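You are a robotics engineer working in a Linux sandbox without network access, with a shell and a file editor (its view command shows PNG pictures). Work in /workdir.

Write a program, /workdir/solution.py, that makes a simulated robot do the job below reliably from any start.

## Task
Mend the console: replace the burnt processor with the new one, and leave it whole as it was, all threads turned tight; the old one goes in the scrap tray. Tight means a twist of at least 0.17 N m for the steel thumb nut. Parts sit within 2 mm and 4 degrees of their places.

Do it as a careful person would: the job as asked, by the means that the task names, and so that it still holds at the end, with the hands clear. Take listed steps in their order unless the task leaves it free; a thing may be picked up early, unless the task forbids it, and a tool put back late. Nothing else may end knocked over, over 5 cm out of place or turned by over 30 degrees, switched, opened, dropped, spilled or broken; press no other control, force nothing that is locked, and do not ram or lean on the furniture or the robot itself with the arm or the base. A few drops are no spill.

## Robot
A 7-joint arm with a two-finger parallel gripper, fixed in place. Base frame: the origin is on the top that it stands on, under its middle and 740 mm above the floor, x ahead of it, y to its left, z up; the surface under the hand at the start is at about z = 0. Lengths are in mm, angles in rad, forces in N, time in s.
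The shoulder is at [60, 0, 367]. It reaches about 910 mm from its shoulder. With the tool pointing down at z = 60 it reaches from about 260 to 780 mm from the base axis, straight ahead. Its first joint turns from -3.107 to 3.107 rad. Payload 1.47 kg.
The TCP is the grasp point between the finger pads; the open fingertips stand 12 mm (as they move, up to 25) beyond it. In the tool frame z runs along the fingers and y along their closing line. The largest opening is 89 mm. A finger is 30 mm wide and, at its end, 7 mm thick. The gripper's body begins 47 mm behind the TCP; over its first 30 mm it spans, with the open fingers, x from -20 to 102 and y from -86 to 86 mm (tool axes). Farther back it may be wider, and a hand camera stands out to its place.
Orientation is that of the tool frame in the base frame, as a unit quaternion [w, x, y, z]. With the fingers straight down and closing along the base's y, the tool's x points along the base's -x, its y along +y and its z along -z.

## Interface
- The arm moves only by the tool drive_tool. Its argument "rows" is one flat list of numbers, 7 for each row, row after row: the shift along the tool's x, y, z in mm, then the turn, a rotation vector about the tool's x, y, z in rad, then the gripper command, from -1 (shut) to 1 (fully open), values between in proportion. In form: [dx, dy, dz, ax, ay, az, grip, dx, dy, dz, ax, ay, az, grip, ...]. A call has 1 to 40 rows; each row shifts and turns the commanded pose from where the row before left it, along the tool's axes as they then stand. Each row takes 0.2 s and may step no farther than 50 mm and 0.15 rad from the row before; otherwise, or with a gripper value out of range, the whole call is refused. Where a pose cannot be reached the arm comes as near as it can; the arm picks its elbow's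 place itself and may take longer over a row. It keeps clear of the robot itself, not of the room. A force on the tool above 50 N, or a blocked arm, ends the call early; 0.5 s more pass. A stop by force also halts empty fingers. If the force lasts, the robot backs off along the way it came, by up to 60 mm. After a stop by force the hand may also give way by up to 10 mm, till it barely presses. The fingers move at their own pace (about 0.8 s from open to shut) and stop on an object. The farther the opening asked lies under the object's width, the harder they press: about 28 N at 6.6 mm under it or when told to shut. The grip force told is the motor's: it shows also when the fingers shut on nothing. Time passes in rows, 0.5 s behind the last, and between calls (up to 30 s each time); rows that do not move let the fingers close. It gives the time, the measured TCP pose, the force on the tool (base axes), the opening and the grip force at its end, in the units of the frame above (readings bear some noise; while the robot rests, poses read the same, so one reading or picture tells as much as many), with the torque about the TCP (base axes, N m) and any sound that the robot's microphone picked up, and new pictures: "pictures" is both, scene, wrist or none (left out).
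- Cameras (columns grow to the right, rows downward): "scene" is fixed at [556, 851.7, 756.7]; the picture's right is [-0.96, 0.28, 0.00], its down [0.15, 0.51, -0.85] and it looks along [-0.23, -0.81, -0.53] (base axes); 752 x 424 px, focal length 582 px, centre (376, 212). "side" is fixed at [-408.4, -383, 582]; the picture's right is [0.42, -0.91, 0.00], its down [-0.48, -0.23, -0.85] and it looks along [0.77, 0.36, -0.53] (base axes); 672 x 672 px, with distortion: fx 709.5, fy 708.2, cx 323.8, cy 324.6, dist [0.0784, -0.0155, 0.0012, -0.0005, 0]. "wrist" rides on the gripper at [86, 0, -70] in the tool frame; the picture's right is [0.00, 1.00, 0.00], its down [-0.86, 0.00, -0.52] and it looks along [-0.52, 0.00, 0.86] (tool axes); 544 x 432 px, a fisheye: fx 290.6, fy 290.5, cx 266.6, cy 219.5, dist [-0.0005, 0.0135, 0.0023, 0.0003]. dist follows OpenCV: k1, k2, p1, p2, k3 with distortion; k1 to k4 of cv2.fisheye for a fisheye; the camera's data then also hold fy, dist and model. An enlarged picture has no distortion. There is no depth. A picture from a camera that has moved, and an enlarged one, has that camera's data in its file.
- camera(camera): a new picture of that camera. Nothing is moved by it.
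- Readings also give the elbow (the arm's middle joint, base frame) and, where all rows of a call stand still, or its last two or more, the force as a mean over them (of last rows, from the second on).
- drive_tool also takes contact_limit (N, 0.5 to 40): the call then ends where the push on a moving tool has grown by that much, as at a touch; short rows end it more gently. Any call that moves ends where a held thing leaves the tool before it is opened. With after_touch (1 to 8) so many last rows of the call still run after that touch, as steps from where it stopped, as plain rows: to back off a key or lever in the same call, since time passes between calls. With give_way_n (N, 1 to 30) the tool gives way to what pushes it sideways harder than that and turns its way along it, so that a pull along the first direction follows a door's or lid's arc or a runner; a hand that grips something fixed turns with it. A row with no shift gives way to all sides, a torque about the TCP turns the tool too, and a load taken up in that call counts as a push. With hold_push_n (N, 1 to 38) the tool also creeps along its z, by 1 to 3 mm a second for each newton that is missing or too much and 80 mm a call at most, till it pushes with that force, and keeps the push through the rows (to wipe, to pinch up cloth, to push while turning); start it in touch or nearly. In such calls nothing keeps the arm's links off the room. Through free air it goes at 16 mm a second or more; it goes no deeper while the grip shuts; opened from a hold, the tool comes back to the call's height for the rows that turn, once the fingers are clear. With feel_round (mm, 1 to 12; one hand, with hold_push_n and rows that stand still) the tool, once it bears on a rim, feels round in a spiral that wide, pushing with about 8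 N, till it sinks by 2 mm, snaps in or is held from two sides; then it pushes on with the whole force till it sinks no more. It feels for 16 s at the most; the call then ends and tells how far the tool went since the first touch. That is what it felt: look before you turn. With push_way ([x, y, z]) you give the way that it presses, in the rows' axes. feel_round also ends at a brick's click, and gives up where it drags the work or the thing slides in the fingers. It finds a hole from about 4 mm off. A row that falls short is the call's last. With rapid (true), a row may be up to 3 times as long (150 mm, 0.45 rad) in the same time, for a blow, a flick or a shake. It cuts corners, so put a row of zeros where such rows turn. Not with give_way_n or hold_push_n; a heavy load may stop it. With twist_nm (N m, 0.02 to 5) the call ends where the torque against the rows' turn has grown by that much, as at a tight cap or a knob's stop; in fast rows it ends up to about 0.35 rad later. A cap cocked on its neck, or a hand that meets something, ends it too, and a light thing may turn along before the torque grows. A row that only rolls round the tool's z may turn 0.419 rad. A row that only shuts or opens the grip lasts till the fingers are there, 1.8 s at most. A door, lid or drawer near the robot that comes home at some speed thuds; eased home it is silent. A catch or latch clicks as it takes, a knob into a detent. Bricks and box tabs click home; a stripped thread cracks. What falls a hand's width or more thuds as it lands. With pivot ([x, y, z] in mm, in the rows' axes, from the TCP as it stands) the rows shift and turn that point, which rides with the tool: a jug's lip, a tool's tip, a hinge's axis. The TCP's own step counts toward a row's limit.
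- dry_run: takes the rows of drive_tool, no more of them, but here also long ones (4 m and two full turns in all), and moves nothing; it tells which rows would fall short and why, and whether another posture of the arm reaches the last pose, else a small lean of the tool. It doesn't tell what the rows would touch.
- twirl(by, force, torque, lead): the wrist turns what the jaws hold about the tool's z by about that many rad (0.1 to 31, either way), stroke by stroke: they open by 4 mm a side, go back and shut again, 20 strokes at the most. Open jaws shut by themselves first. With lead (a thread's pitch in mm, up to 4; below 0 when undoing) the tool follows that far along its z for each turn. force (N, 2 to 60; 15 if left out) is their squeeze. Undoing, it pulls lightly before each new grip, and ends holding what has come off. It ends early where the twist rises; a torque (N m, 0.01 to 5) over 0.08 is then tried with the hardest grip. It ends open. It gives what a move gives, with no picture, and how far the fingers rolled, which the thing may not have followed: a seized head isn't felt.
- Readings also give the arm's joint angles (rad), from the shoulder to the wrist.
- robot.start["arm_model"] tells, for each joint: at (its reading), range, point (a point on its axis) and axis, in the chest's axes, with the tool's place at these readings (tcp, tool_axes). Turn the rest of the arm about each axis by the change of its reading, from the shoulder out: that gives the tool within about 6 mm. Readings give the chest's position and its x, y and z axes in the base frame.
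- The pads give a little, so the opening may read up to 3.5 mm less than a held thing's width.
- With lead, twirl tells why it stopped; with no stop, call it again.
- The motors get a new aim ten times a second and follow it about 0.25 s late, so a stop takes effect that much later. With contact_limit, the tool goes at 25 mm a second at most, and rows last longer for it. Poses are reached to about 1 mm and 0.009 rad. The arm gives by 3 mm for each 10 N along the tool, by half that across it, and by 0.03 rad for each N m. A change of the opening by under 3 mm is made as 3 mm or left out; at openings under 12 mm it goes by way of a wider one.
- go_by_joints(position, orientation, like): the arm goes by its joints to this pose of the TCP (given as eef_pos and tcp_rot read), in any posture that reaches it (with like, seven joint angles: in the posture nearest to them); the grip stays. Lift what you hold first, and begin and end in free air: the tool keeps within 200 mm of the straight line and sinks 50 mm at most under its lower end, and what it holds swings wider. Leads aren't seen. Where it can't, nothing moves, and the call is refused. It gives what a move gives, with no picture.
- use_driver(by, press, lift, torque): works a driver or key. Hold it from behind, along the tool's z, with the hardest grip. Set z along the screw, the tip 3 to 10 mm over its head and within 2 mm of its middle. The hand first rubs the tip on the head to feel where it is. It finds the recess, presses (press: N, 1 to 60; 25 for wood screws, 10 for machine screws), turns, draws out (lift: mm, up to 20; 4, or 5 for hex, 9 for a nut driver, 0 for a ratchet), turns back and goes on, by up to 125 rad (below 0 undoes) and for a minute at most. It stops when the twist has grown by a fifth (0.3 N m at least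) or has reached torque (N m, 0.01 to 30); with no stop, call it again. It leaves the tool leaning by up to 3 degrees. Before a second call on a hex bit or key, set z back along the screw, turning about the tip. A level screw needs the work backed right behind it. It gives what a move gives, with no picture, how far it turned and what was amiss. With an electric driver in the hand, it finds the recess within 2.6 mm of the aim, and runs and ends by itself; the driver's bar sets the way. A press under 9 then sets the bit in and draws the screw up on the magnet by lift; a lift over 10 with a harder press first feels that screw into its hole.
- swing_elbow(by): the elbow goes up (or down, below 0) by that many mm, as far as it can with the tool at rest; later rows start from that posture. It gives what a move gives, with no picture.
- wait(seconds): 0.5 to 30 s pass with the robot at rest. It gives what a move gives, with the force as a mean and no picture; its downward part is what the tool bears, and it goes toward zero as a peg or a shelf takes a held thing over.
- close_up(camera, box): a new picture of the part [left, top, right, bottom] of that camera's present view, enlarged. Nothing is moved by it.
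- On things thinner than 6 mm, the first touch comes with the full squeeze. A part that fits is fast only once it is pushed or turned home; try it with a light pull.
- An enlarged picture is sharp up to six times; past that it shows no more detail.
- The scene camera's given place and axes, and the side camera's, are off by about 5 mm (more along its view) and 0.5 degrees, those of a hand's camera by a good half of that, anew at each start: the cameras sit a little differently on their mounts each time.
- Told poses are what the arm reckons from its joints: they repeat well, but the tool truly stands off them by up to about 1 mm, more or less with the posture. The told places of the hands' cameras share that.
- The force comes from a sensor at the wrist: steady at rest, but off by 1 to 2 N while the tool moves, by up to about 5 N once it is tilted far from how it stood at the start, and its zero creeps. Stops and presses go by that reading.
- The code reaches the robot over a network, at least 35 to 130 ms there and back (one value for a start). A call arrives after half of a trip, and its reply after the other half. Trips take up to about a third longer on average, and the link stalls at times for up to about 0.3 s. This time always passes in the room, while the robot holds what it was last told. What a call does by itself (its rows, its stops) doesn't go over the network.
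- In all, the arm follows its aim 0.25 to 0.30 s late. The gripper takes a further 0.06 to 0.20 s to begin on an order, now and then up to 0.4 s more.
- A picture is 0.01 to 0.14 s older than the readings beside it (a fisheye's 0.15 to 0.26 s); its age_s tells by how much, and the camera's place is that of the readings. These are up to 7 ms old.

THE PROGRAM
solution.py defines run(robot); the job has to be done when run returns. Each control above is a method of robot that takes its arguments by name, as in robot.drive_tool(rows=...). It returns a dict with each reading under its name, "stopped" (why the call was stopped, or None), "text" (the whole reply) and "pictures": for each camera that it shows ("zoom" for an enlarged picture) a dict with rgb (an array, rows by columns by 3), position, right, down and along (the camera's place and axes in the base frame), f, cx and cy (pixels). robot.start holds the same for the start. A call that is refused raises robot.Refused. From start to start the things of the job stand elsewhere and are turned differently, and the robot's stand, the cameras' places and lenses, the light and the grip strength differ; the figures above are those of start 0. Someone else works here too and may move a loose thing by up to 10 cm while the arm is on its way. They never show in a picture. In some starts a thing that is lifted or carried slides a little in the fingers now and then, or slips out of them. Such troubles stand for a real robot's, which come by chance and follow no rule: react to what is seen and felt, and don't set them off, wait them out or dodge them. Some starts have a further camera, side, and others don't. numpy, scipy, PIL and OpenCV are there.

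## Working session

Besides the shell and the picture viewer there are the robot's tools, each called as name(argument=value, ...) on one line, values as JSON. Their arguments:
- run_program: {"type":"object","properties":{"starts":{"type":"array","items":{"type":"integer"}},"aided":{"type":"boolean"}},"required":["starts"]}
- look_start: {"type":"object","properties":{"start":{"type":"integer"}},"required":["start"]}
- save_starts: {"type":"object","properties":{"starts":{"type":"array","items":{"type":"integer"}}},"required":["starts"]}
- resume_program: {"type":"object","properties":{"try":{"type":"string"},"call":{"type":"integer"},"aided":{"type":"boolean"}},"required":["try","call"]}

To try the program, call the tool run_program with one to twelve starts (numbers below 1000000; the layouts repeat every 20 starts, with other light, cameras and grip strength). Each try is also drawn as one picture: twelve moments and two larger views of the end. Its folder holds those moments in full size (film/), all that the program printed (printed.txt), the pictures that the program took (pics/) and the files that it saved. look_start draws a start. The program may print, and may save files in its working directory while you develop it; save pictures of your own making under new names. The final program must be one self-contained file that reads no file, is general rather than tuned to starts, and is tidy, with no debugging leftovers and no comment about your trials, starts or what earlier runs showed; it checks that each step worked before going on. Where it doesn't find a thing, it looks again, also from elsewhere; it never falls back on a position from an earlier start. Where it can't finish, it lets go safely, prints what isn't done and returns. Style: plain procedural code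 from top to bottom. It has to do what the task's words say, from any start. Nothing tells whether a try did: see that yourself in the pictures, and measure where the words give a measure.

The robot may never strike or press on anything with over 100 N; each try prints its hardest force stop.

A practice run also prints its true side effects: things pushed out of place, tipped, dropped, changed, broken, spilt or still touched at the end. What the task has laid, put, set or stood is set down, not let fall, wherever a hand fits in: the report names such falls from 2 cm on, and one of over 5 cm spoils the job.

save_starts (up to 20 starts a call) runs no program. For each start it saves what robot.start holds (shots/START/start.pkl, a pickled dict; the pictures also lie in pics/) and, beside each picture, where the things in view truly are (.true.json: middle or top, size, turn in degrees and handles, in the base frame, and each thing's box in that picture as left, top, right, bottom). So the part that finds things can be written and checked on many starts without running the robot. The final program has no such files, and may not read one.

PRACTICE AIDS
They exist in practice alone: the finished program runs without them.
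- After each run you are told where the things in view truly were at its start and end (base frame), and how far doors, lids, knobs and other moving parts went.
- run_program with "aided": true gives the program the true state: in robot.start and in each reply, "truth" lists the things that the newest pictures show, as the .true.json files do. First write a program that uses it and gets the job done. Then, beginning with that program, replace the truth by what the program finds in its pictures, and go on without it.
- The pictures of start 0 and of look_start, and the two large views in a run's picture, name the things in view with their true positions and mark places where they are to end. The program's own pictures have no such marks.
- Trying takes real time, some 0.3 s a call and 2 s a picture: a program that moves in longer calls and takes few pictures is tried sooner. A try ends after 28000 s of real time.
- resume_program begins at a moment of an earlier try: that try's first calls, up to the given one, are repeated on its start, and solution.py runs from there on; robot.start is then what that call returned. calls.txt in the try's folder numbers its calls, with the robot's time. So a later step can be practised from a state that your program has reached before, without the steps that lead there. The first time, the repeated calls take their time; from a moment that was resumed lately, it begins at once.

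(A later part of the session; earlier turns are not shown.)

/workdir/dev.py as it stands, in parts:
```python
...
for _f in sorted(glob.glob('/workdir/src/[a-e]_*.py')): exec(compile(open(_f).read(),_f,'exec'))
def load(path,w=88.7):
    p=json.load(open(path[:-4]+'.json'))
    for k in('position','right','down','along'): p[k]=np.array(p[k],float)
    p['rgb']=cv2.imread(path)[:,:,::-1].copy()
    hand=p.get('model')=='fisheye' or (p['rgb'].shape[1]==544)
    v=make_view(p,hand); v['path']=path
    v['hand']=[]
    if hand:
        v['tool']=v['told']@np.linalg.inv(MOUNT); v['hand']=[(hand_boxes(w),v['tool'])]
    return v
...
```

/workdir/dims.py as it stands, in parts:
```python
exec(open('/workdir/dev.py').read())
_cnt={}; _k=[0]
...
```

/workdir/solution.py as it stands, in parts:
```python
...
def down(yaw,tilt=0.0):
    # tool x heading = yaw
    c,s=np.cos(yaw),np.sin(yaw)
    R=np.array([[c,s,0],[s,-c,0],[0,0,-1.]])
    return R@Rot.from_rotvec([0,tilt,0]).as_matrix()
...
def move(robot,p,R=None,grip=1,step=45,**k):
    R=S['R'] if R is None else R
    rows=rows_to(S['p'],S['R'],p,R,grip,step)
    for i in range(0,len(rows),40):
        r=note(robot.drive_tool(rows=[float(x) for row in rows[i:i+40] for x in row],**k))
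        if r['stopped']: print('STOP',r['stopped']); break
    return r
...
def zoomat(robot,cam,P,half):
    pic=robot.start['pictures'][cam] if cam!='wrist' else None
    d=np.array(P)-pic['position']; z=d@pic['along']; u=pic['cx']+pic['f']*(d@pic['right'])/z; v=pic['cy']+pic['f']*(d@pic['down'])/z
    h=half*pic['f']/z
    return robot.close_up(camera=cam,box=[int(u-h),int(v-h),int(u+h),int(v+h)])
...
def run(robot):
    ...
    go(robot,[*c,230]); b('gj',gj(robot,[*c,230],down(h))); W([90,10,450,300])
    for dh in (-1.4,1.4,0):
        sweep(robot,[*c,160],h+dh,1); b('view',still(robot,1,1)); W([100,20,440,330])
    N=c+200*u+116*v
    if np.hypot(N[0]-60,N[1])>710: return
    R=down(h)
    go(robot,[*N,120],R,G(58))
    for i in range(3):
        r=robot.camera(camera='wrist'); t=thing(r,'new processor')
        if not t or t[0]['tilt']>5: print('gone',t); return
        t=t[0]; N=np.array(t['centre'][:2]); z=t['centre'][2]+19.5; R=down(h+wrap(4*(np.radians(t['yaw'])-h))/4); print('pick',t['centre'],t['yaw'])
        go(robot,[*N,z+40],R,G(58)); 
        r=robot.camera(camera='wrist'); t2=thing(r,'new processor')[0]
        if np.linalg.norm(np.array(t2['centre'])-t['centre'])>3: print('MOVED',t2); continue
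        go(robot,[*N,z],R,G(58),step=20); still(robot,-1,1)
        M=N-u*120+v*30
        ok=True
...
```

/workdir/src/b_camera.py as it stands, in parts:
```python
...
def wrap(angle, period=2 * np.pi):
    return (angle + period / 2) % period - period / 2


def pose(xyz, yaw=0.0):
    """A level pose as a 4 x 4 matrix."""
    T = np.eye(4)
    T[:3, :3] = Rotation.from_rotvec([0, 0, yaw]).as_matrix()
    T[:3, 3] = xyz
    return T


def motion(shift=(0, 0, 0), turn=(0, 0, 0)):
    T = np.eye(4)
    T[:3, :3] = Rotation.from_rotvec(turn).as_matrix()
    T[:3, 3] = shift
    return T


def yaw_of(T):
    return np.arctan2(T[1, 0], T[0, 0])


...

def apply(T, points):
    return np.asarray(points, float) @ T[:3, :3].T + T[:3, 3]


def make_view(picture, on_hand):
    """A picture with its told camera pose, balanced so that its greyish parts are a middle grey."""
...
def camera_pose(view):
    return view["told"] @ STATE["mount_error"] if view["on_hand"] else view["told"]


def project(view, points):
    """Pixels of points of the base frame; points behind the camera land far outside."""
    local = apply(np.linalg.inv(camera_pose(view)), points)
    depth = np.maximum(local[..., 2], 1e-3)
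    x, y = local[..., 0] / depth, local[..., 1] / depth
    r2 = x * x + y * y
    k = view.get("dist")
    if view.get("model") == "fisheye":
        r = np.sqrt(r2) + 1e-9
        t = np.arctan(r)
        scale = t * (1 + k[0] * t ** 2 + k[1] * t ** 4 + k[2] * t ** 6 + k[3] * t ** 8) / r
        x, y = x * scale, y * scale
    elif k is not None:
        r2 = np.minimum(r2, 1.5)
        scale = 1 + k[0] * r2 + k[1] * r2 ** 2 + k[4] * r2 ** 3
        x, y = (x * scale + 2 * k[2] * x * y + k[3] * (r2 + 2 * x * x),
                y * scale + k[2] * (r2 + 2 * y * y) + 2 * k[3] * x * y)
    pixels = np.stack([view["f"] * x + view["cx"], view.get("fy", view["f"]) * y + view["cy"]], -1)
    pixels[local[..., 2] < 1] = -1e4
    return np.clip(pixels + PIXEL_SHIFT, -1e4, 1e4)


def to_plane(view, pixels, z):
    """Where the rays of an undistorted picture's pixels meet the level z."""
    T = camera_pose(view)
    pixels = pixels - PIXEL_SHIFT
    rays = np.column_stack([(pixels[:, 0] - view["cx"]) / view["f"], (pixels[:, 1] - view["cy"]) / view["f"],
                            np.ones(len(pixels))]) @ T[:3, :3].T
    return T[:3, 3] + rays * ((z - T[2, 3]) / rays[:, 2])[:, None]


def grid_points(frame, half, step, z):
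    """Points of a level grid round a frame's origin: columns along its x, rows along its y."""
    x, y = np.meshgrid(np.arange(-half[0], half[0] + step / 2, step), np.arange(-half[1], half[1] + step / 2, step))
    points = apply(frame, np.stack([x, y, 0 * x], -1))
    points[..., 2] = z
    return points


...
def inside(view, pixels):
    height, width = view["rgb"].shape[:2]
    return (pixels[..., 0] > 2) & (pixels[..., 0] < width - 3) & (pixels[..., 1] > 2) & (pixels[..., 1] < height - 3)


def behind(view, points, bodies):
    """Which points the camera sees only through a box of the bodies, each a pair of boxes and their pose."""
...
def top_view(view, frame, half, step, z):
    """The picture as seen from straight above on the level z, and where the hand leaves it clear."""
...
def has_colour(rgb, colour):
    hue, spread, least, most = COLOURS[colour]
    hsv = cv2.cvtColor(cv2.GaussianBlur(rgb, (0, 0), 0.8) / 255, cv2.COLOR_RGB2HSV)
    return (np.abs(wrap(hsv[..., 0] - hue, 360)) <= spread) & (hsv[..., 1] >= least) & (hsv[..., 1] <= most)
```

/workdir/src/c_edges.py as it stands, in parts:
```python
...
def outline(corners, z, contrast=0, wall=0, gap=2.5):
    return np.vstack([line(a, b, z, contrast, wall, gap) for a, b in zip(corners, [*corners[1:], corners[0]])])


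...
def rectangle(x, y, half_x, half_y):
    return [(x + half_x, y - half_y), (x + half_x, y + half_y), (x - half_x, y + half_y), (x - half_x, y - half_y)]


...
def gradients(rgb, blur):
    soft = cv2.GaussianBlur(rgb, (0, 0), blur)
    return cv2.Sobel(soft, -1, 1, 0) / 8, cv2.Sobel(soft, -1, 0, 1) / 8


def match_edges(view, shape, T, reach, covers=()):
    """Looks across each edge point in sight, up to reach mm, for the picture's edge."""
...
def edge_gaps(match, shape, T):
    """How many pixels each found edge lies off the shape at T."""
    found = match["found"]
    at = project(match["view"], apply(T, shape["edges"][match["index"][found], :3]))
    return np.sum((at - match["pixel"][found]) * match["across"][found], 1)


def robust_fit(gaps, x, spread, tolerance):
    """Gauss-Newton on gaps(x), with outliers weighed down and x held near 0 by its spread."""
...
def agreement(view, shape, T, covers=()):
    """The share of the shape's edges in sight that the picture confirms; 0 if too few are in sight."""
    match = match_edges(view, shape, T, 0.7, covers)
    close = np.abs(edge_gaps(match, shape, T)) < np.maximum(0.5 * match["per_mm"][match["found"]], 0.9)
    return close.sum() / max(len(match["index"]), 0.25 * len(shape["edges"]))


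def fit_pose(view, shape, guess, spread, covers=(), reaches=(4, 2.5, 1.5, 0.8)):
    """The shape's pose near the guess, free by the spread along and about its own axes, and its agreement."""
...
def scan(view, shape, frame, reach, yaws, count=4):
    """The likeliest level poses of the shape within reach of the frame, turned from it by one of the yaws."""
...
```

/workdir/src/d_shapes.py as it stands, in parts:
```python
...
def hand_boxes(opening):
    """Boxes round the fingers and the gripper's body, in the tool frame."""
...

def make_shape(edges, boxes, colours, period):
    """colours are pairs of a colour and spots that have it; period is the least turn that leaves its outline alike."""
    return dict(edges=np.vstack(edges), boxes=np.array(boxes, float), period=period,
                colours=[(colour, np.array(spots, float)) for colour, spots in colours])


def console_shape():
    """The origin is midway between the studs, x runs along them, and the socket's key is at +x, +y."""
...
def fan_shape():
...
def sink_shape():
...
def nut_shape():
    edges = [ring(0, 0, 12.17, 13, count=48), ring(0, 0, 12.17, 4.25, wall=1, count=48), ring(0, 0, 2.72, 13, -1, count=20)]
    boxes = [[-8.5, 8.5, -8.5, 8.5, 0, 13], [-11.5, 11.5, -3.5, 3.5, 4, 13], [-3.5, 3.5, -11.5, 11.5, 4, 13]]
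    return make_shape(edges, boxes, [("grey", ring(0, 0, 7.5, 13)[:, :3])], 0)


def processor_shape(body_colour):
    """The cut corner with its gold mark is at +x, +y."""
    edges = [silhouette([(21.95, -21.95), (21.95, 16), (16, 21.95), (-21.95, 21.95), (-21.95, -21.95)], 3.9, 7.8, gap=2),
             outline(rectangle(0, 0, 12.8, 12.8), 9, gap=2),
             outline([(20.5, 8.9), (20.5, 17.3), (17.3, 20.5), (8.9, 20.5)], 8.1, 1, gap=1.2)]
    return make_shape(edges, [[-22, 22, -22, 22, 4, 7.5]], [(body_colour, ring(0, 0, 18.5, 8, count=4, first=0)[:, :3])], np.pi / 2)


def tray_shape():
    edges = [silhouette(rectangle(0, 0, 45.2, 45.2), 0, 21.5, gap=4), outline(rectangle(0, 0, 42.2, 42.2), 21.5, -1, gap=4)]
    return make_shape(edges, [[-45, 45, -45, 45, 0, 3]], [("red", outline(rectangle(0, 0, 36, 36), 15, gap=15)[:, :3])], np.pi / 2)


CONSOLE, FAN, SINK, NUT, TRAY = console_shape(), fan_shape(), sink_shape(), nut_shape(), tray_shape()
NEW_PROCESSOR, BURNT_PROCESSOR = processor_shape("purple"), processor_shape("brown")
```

```bash
cd /workdir
cat > src/a_head.py <<'E'
"""Replaces the console's burnt processor.

Things are found by fitting their edges to the hand camera's pictures. Each is looked at again right before it is
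taken, and measured in the fingers before it is set down. Lengths are in mm, angles in rad, poses 4 x 4 matrices.
"""
import cv2
import numpy as np
from scipy.spatial.transform import Rotation

SHOULDER = np.array([60.0, 0.0, 367.0])
FULL_OPENING = 88.7
STUD_X, STUD_TOP = 56.0, 83.0
TIGHTENING_TORQUE = 0.25
OVERVIEW_HEIGHT = 310.0
WEAKEST_EDGE = 2.5
LEVEL = (3, 3, 1, 0.003, 0.003, 0.05)
MAP_HALF, MAP_STEP = 360.0, 3.0

# hue and its range in degrees, least and most saturation
COLOURS = {"blue": (217, 18, 0.3, 1), "green": (145, 30, 0.2, 1), "red": (3, 14, 0.45, 1),
           "purple": (288, 30, 0.12, 0.6), "gold": (44, 20, 0.25, 1), "brown": (22, 28, 0.18, 0.8),
           "grey": (0, 180, 0, 0.25)}

STATE = {}


class Stuck(Exception):
    """The job cannot go on."""

E
python3 - <<'E'
s=open('/workdir/src/b_camera.py').read()
s=s.replace("np.clip(pixels + PIXEL_SHIFT, -1e4, 1e4)","np.clip(pixels, -1e4, 1e4)")
a=s.index('def to_plane'); b=s.index('def grid_points'); s=s[:a]+s[b:]
s=s.replace('''def motion(''','''def raised(T, by):
    return pose([0, 0, by]) @ T


def motion(''').replace('''def apply(''','''def distance(A, B):
    """How far apart two poses lie, seen from above."""
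    return np.linalg.norm(A[:2, 3] - B[:2, 3])


def apply(''')
open('/workdir/src/b_camera.py','w').write(s)
s=open('/workdir/src/d_shapes.py').read()
s=s[:s.index('CONSOLE, FAN, SINK')]+'''def whole_shape(console, fan):
    """The console with the fan on it, as it shows from afar."""
    lift = np.array([0, 0, 55, 0, 0, 0, 0])
    edges = [console["edges"][np.abs(console["edges"][:, :2]).max(1) > 60], fan["edges"][:150] + lift]
    colours = console["colours"] + [(colour, spots + lift[:3]) for colour, spots in fan["colours"]]
    return make_shape(edges, [*console["boxes"], [-26, 26, -26, 26, 16, 69]], colours, 2 * np.pi)


# seat: the place in the console; hold: the TCP's height over the origin in a grasp; width: across the fingers;
# entry: how far over the seat the part first meets its studs or socket; half: the room that it needs on the bench
NUT = dict(nut_shape(), hold=28.0, width=24.5, entry=13.0, half=(32, 40))
PROCESSOR = dict(seat=pose([0, 0, 20]), hold=24.0, width=44.0, entry=4.0, half=(45, 50))
THINGS = {"console": console_shape(),
          "tray": tray_shape(),
          "first nut": dict(NUT, seat=pose([STUD_X, 0, 70])),
          "second nut": dict(NUT, seat=pose([-STUD_X, 0, 70])),
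          "fan": dict(fan_shape(), seat=pose([0, 0, 55]), hold=25.5, width=50.0, entry=16.0, half=(76, 54)),
          "heat sink": dict(sink_shape(), seat=pose([0, 0, 29]), hold=31.0, width=52.0, entry=54.0, half=(76, 54)),
          "burnt processor": dict(processor_shape("brown"), **PROCESSOR),
          "new processor": dict(processor_shape("purple"), **PROCESSOR)}
NUTS = ("first nut", "second nut")
WHOLE_CONSOLE = whole_shape(THINGS["console"], THINGS["fan"])

'''
open('/workdir/src/d_shapes.py','w').write(s)
s=open('/workdir/dev.py').read()
s=s.replace("def load(","STATE['mount_error']=np.eye(4)\ndef load(")
open('/workdir/dev.py','w').write(s)
E
cat > src/e_arm.py <<'E'
# ---------------------------------------------------------------- moving the arm

def hand_pose(xyz, heading, lean=0.0):
    """The fingers down, the camera's side toward the heading; lean swings the fingertips that way."""
    return pose(xyz, heading) @ motion(turn=[np.pi, 0, 0]) @ motion(turn=[0, lean, 0])


def heading_of(tool):
    return np.arctan2(tool[0, 1], -tool[1, 1])


def lean_of(tool):
    return np.arctan2(tool[2, 0], -tool[2, 2])


def polar(point):
    """Radius and bearing about the arm's first joint."""
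    x, y = point[0] - SHOULDER[0], point[1] - SHOULDER[1]
    return np.hypot(x, y), np.arctan2(y, x)


def from_polar(radius, bearing, z):
    return np.array([SHOULDER[0] + radius * np.cos(bearing), SHOULDER[1] + radius * np.sin(bearing), z])


def roll_of(tool):
    """The last joint's angle at this pose, with the elbow up."""
    return wrap(polar(tool[:3, 3])[1] - heading_of(tool))


def in_reach(tool):
    """Whether the wrist joint, which is 247 mm behind the TCP and 76 mm off the tool's axis, is in the arm's span."""
    way, along = apply(tool, [0, 0, -247]) - SHOULDER, tool[:3, 2]
    return np.hypot(way @ along, np.linalg.norm(np.cross(way, along)) - 76) < 644


def note(reply):
    w, x, y, z = reply["tcp_rot"]
    STATE["tool"] = motion(reply["eef_pos"], Rotation.from_quat([x, y, z, w]).as_rotvec())
    STATE["width"], STATE["joints"] = reply["grip_width"], reply["joint angles"]
    return reply


def grip_command():
    return float(np.clip(2 * STATE["opening"] / FULL_OPENING - 1, -1, 1))


def drive(robot, targets, step=45.0, **options):
    """Moves the tool in straight lines through the poses; tells whether it got there."""
    rows, passed = [], [STATE["aim"]]
    for target in targets:
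        shift = target[:3, 3] - passed[-1][:3, 3]
        turn = Rotation.from_matrix(passed[-1][:3, :3].T @ target[:3, :3]).as_rotvec()
        count = int(max(np.linalg.norm(shift) / step, np.linalg.norm(turn) / 0.14)) + 1
        for _ in range(count):
            row = np.r_[passed[-1][:3, :3].T @ shift, turn] / count
            rows.append([*map(float, row), grip_command()])
            passed.append(passed[-1] @ motion(row[:3], row[3:]))
    for first in range(0, len(rows), 40):
        reply = note(robot.drive_tool(rows=sum(rows[first:first + 40], []), **options))
        if reply["stopped"] or any(key.startswith("out of reach") for key in reply):
            STATE["aim"] = STATE["tool"]
            return False
    STATE["aim"] = passed[-1]
    return True


def stand(robot, rows=2, **options):
    """Rows that do not move: the fingers go to their opening, or the tool pushes as the options ask."""
    reply = note(robot.drive_tool(rows=[0, 0, 0, 0, 0, 0, grip_command()] * rows, **options))
    if options or reply["stopped"]:
        STATE["aim"] = STATE["tool"]


def set_fingers(robot, opening):
    STATE["opening"] = opening
    stand(robot, 1)


def rise(robot, height):
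    if STATE["aim"][2, 3] < height - 1:
        drive(robot, [raised(STATE["aim"], height - STATE["aim"][2, 3])], 30)


def travel(robot, target, height):
    """Goes up to the height, round the base to above the target, and down to it; tells whether it got there."""
    height = max(height, target[2, 3], STATE["aim"][2, 3])
    start = STATE["aim"]
    roll = STATE["joints"][6] + wrap(roll_of(start) - STATE["joints"][6])
    a = np.array([*polar(start[:3, 3]), roll, lean_of(start)])
    b = np.array([*polar(target[:3, 3]), roll_of(target), lean_of(target)])
    count = int(max(np.hypot(b[0] - a[0], max(a[0], b[0]) * (b[1] - a[1])) / 43, np.abs(b - a)[1:].sum() / 0.135)) + 1
    way = [hand_pose(from_polar(radius, bearing, height), bearing - roll, lean)
           for radius, bearing, roll, lean in np.linspace(a, b, count + 1)]
    return drive(robot, [*way, target])


def line_up(robot, target):
    """Brings the measured pose onto a target close by; the arm heeds small corrections only as part of a move."""
    drive(robot, [target], 15)
    for _ in range(4):
        note(robot.wait(seconds=0.5))
        turn = Rotation.from_matrix(target[:3, :3] @ STATE["tool"][:3, :3].T).as_rotvec()
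        if distance(target, STATE["tool"]) < 0.35 and abs(turn[2]) < 0.005:
            break
        aim = motion(turn=0.8 * turn) @ STATE["aim"]
        aim[:3, 3] = STATE["aim"][:3, 3] + 0.8 * (target[:3, 3] - STATE["tool"][:3, 3])
        drive(robot, [raised(aim, 3), aim])


def lower(robot, by, limit, step=4.0):
    """Goes straight down till a touch; tells how far short of the whole way it stopped."""
    goal = STATE["tool"][2, 3] - by
    drive(robot, [raised(STATE["aim"], -by)], step, contact_limit=limit)
    return STATE["tool"][2, 3] - goal


def raise_elbow(robot):
    """Brings the arm into its plain posture, with the elbow up."""
    if abs(STATE["joints"][2]) < 0.3:
        return
    aim = STATE["aim"]
    x, y, z, w = map(float, Rotation.from_matrix(aim[:3, :3]).as_quat())
    plain = [float(polar(aim[:3, 3])[1]), -0.2, 0.0, 2.1, 0.0, 1.1, float(roll_of(aim))]
    try:
        note(robot.go_by_joints(position=aim[:3, 3].tolist(), orientation=[w, x, y, z], like=plain))
    except robot.Refused:
        note(robot.swing_elbow(by=300))

E
cat > src/f_look.py <<'E'
# ---------------------------------------------------------------- finding things

def place_of(name):
    """Where a thing is thought to be: in the hand, on its seat or on its own."""
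    if name == STATE["held"]:
        return STATE["tool"] @ STATE["in_hand"]
    if name in STATE["seated"]:
        return STATE["places"]["console"] @ THINGS[name]["seat"]
    return STATE["places"][name]


def others(name):
    """The known things but this one, as pairs of shape and pose."""
    return [(THINGS[other], place_of(other)) for other in STATE["places"] if other != name]


def covers_for(name):
    return [(shape["boxes"], T) for shape, T in others(name)]


def hand_view(picture):
    return dict(make_view(picture, True), hand=[(hand_boxes(STATE["width"]), STATE["tool"])])


def look_wide(robot):
    note(robot.wait(seconds=0.5))
    return hand_view(robot.camera(camera="wrist")["pictures"]["wrist"])


def look_at(robot, shape, T, margin=12.0):
    """An enlarged picture of the hand camera round the shape at T."""
    note(robot.wait(seconds=0.5))
    lens = dict(STATE["lens"], told=STATE["tool"] @ STATE["mount"])
    points = apply(T, shape["edges"][::3, :3])
    pixels = project(lens, np.vstack([points + margin * step for step in np.vstack([np.eye(3)[:2], -np.eye(3)[:2]])]))
    low, high = (np.clip(corner, (70, 8), (470, 408)) for corner in (pixels.min(0), pixels.max(0)))
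    half = np.clip((high - low).max() / 2, 45, 175)
    middle = np.clip((low + high) / 2, half, np.array(lens["rgb"].shape[1::-1]) - half)
    box = [int(x) for x in (*(middle - half), *(middle + half))]
    return hand_view(robot.close_up(camera="wrist", box=box)["pictures"]["zoom"])


def colour_share(view, shape, T):
    """The least share of a colour's spots in sight that have that colour."""
    shares = [1.0]
    for colour, spots in shape["colours"]:
        points = apply(T, spots)
        pixels = project(view, points)
        pixels = pixels[inside(view, pixels) & ~behind(view, points, view["hand"])].astype(int)
        shares.append(has_colour(view["rgb"], colour)[pixels[:, 1], pixels[:, 0]].mean() if len(pixels) else 0.0)
    return min(shares)


def turns_of(shape):
    """The yaws at which the shape is sought."""
    size = np.hypot(shape["edges"][:, 0], shape["edges"][:, 1]).max()
    return np.arange(0, shape["period"], max(3.5 / size, 0.05)) if shape["period"] else np.zeros(1)


def best_fit(view, shape, guesses, spread, covers):
    """The pose near one of the guesses that the picture confirms best, or None."""
    if shape["keyed"]:
        guesses = [T @ pose([0, 0, 0], k * np.pi / 2) for T in guesses for k in range(4)]
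    fits = [fit_pose(view, shape, T, spread, covers) for T in guesses]
    fits = [(T, share) for T, share in fits if share > 0.6 and colour_share(view, shape, T) > 0.4]
    return max(fits, key=lambda fit: fit[1])[0] if fits else None


def sight(robot, name, guess, reach=25.0, spread=LEVEL):
    """Looks from where the hand is for a thing within reach of the guess; gives its pose or None."""
    shape = THINGS[name]
    view = look_at(robot, shape, guess, reach)
    T, share = fit_pose(view, shape, guess, spread, covers_for(name))
    if share < 0.8 or shape["keyed"] or colour_share(view, shape, T) < 0.4:
        yaws = turns_of(shape)
        if name == "console":
            yaws = np.linspace(-0.4, 0.4, 21)
        elif shape["period"]:
            yaws = wrap(yaws, shape["period"])
        T = best_fit(view, shape, [T, *scan(view, shape, guess, reach, yaws, 3)], spread, covers_for(name))
    return T


def levelled(T):
    return pose(T[:3, 3], yaw_of(T))


def viewpoint(point, heading, height):
    """A pose in reach from which the hand camera sees the point."""
    radius, bearing = polar(point)
    lean = np.clip((radius - 680) / 250, 0, 0.7)
    if lean > 0 or abs(wrap(bearing - heading)) > 2.2:
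        heading = bearing
    return hand_pose(from_polar(np.clip(radius, 200 if height < 200 else 280, 690), bearing, height), heading, lean)


def find_console(robot):
    """Takes the fixed cameras' word for where the console is, and looks there from above."""
    views = [make_view(picture, camera == "wrist") for camera, picture in robot.start["pictures"].items()]
    for attempt in range(4):
        fits = [fit_pose(view, WHOLE_CONSOLE, T, (8, 8, 5, 0.01, 0.01, 0.08), reaches=(8, 5, 3, 2)) for view in views
                for T in scan(view, WHOLE_CONSOLE, pose([*SHOULDER[:2], 0]), 720, np.arange(0, 2 * np.pi, 0.1), 3)]
        for guess, _ in sorted(fits, key=lambda fit: -fit[1])[:2]:
            travel(robot, viewpoint(guess[:3, 3], yaw_of(guess), OVERVIEW_HEIGHT + 40), OVERVIEW_HEIGHT + 70)
            raise_elbow(robot)
            view = look_at(robot, WHOLE_CONSOLE, guess, 100)
            guesses = scan(view, WHOLE_CONSOLE, pose([*guess[:2, 3], 0]), 180, np.arange(0, 2 * np.pi, 0.05))
            T = best_fit(view, WHOLE_CONSOLE, guesses, (5, 5, 3, 0.005, 0.005, 0.05), ())
            if T is not None:
                return pose([*T[:2, 3], 0], yaw_of(T))
        radius, bearing = polar(STATE["aim"][:3, 3])
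        travel(robot, viewpoint(from_polar(350, bearing + 0.5 * (-1) ** attempt, 0), bearing, 420), 420)
        views = [look_wide(robot)] + [make_view(robot.camera(camera=camera)["pictures"][camera], False)
                                      for camera in robot.start["pictures"] if camera != "wrist"]
    raise Stuck("the console was not found")


def track_console(robot):
    """Measures the console anew from where the hand is; tells whether it is where it was thought to be."""
    before = STATE["places"]["console"]
    T = sight(robot, "console", before, 15, (3, 3, 0.5, 0.002, 0.002, 0.03))
    if T is None:
        T = sight(robot, "console", before, 120)
    if T is None:
        T = search(robot, "console")
    STATE["places"]["console"] = levelled(T)
    return distance(T, before) < 6 and abs(wrap(yaw_of(T) - yaw_of(before))) < 0.1


def calibrate(robot):
    """Finds how the hand camera sits on its mount, from views of the console with the hand turned several ways."""
    for _ in range(3):
        console, views = STATE["places"]["console"], []
        for height, turn in ((230, 0.0), (160, -2.0), (160, 0.9), (160, 0.0)):
            travel(robot, viewpoint(console[:3, 3], yaw_of(console) + turn, height), height)
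            views.append(look_at(robot, THINGS["console"], console))
        parts = [(name, np.linalg.inv(console) @ place_of(name)) for name in ("console", "fan", *NUTS)]
        x = np.zeros(9)

        def placed(x):
            STATE["mount_error"] = motion(x[:3], x[3:6])
            return console @ pose([x[6], x[7], 0], x[8])

        for reach in (7, 5, 3, 2, 1, 0.8):
            STATE["places"]["console"] = placed(x)
            matches = [(match_edges(view, THINGS[name], place_of(name), reach, covers_for(name)), THINGS[name], seat)
                       for view in views for name, seat in parts]
            x = robust_fit(lambda x: np.concatenate([edge_gaps(match, shape, placed(x) @ seat)
                                                     for match, shape, seat in matches]),
                           x, (3, 3, 3, 0.006, 0.006, 0.006, 6, 6, 0.03), 0.3)
        STATE["places"]["console"] = placed(x)
        if all(agreement(view, THINGS["console"], placed(x), covers_for("console")) > 0.7 for view in views):
            return
        STATE["mount_error"] = np.eye(4)
        track_console(robot)
    raise Stuck("the hand camera could not be calibrated")


def spot_in(robot, view, name, centre):
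    """Seeks a thing in a wide picture and checks each likely place in an enlarged one; gives its pose or None."""
    shape = THINGS[name]
    twins = [STATE["places"][other] for other in NUTS if name in NUTS and other != name and other not in STATE["seated"]]
    for level in (0,) if name in ("console", "tray") else (3, 18):
        for guess in scan(view, shape, pose([*centre[:2], level], yaw_of(place_of("console"))), 330, turns_of(shape)):
            if fit_pose(view, shape, guess, (3, 3, 8, 0.01, 0.01, 0.05))[1] < 0.35:
                continue
            T = sight(robot, name, guess, 12, (5, 5, 10, 0.01, 0.01, 0.05))
            if T is not None and all(distance(T, twin) > 15 for twin in twins):
                if name in STATE["places"] and shape["period"] == np.pi:
                    T = T @ pose([0, 0, 0], np.pi * round((yaw_of(STATE["places"][name]) - yaw_of(T)) / np.pi))
                return T
    return None


def lookouts():
    """Points round the console from above which the whole work place is seen."""
    return apply(place_of("console"), [(190, 60, 0), (-120, 60, 0), (40, 190, 0), (-300, 20, 0), (230, -40, 0), (0, 0, 0)])


def search(robot, name):
    """Looks for a thing from several places, first where it was last."""
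    last = [STATE["places"][name][:3, 3]] if name in STATE["places"] else []
    for point in [*last, *lookouts()]:
        travel(robot, viewpoint(point, yaw_of(place_of("console")), 230), 230)
        T = spot_in(robot, look_wide(robot), name, point)
        if T is not None:
            return T
    raise Stuck(f"the {name} was not found")


def bench_in(view):
    """Which cells of the bench's map the picture shows bare, and which it shows at all."""
    half, frame = (MAP_HALF, MAP_HALF), STATE["map_frame"]
    rgb, seen = top_view(dict(view, hand=view["hand"] + covers_for(None) if STATE["held"] else view["hand"]),
                         frame, half, MAP_STEP, 0)
    gx, gy = gradients(np.log(rgb + 10), 0.8)
    smooth = np.hypot(gx, gy).max(2) < 0.03
    grey = (rgb.min(2) > 0.86 * rgb.max(2)) & (rgb.mean(2) > 70) & (rgb.mean(2) < 200)
    seen &= np.linalg.norm(grid_points(frame, half, MAP_STEP, 0) - camera_pose(view)[:3, 3], axis=2) < 2 * view["told"][2, 3]
    seen = cv2.erode(seen.astype(np.uint8), np.ones((5, 5), np.uint8)) > 0
    return smooth & grey & seen, seen


def survey(robot):
    """Maps the bare bench round the console and finds the tray and the new processor."""
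    STATE["map_frame"], bare = place_of("console"), False
    for point in lookouts()[:3]:
        travel(robot, viewpoint(point, yaw_of(place_of("console")), OVERVIEW_HEIGHT), OVERVIEW_HEIGHT)
        view = look_wide(robot)
        bare = bare | bench_in(view)[0]
        for name in ("new processor", "tray"):
            T = None if name in STATE["places"] else spot_in(robot, view, name, point)
            if T is not None:
                STATE["places"][name] = levelled(T)
    for name in ("new processor", "tray"):
        if name not in STATE["places"]:
            STATE["places"][name] = levelled(search(robot, name))
    _, patches = cv2.connectedComponents(cv2.morphologyEx(bare.astype(np.uint8), cv2.MORPH_OPEN, np.ones((5, 5), np.uint8)))
    rim = np.round((outline(rectangle(0, -14, 135, 98), 0)[:, :2] + MAP_HALF) / MAP_STEP).astype(int)
    STATE["bench"] = np.isin(patches, patches[rim[:, 1], rim[:, 0]]) & (patches > 0)

E
sed -i 's/^def make_shape(edges, boxes, colours, period):/def make_shape(edges, boxes, colours, period, keyed=False):/; s/period=period,$/period=period, keyed=keyed,/; s/first=0)\[:, :3\])\], np.pi \/ 2)/first=0)[:, :3])], np.pi \/ 2, True)/' src/d_shapes.py && grep -n "keyed\|True" src/d_shapes.py
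```

```text
18:def make_shape(edges, boxes, colours, period, keyed=False):
20:    return dict(edges=np.vstack(edges), boxes=np.array(boxes, float), period=period, keyed=keyed,
78:    return make_shape(edges, [[-22, 22, -22, 22, 4, 7.5]], [(body_colour, ring(0, 0, 18.5, 8, count=4, first=0)[:, :3])], np.pi / 2, True)
```

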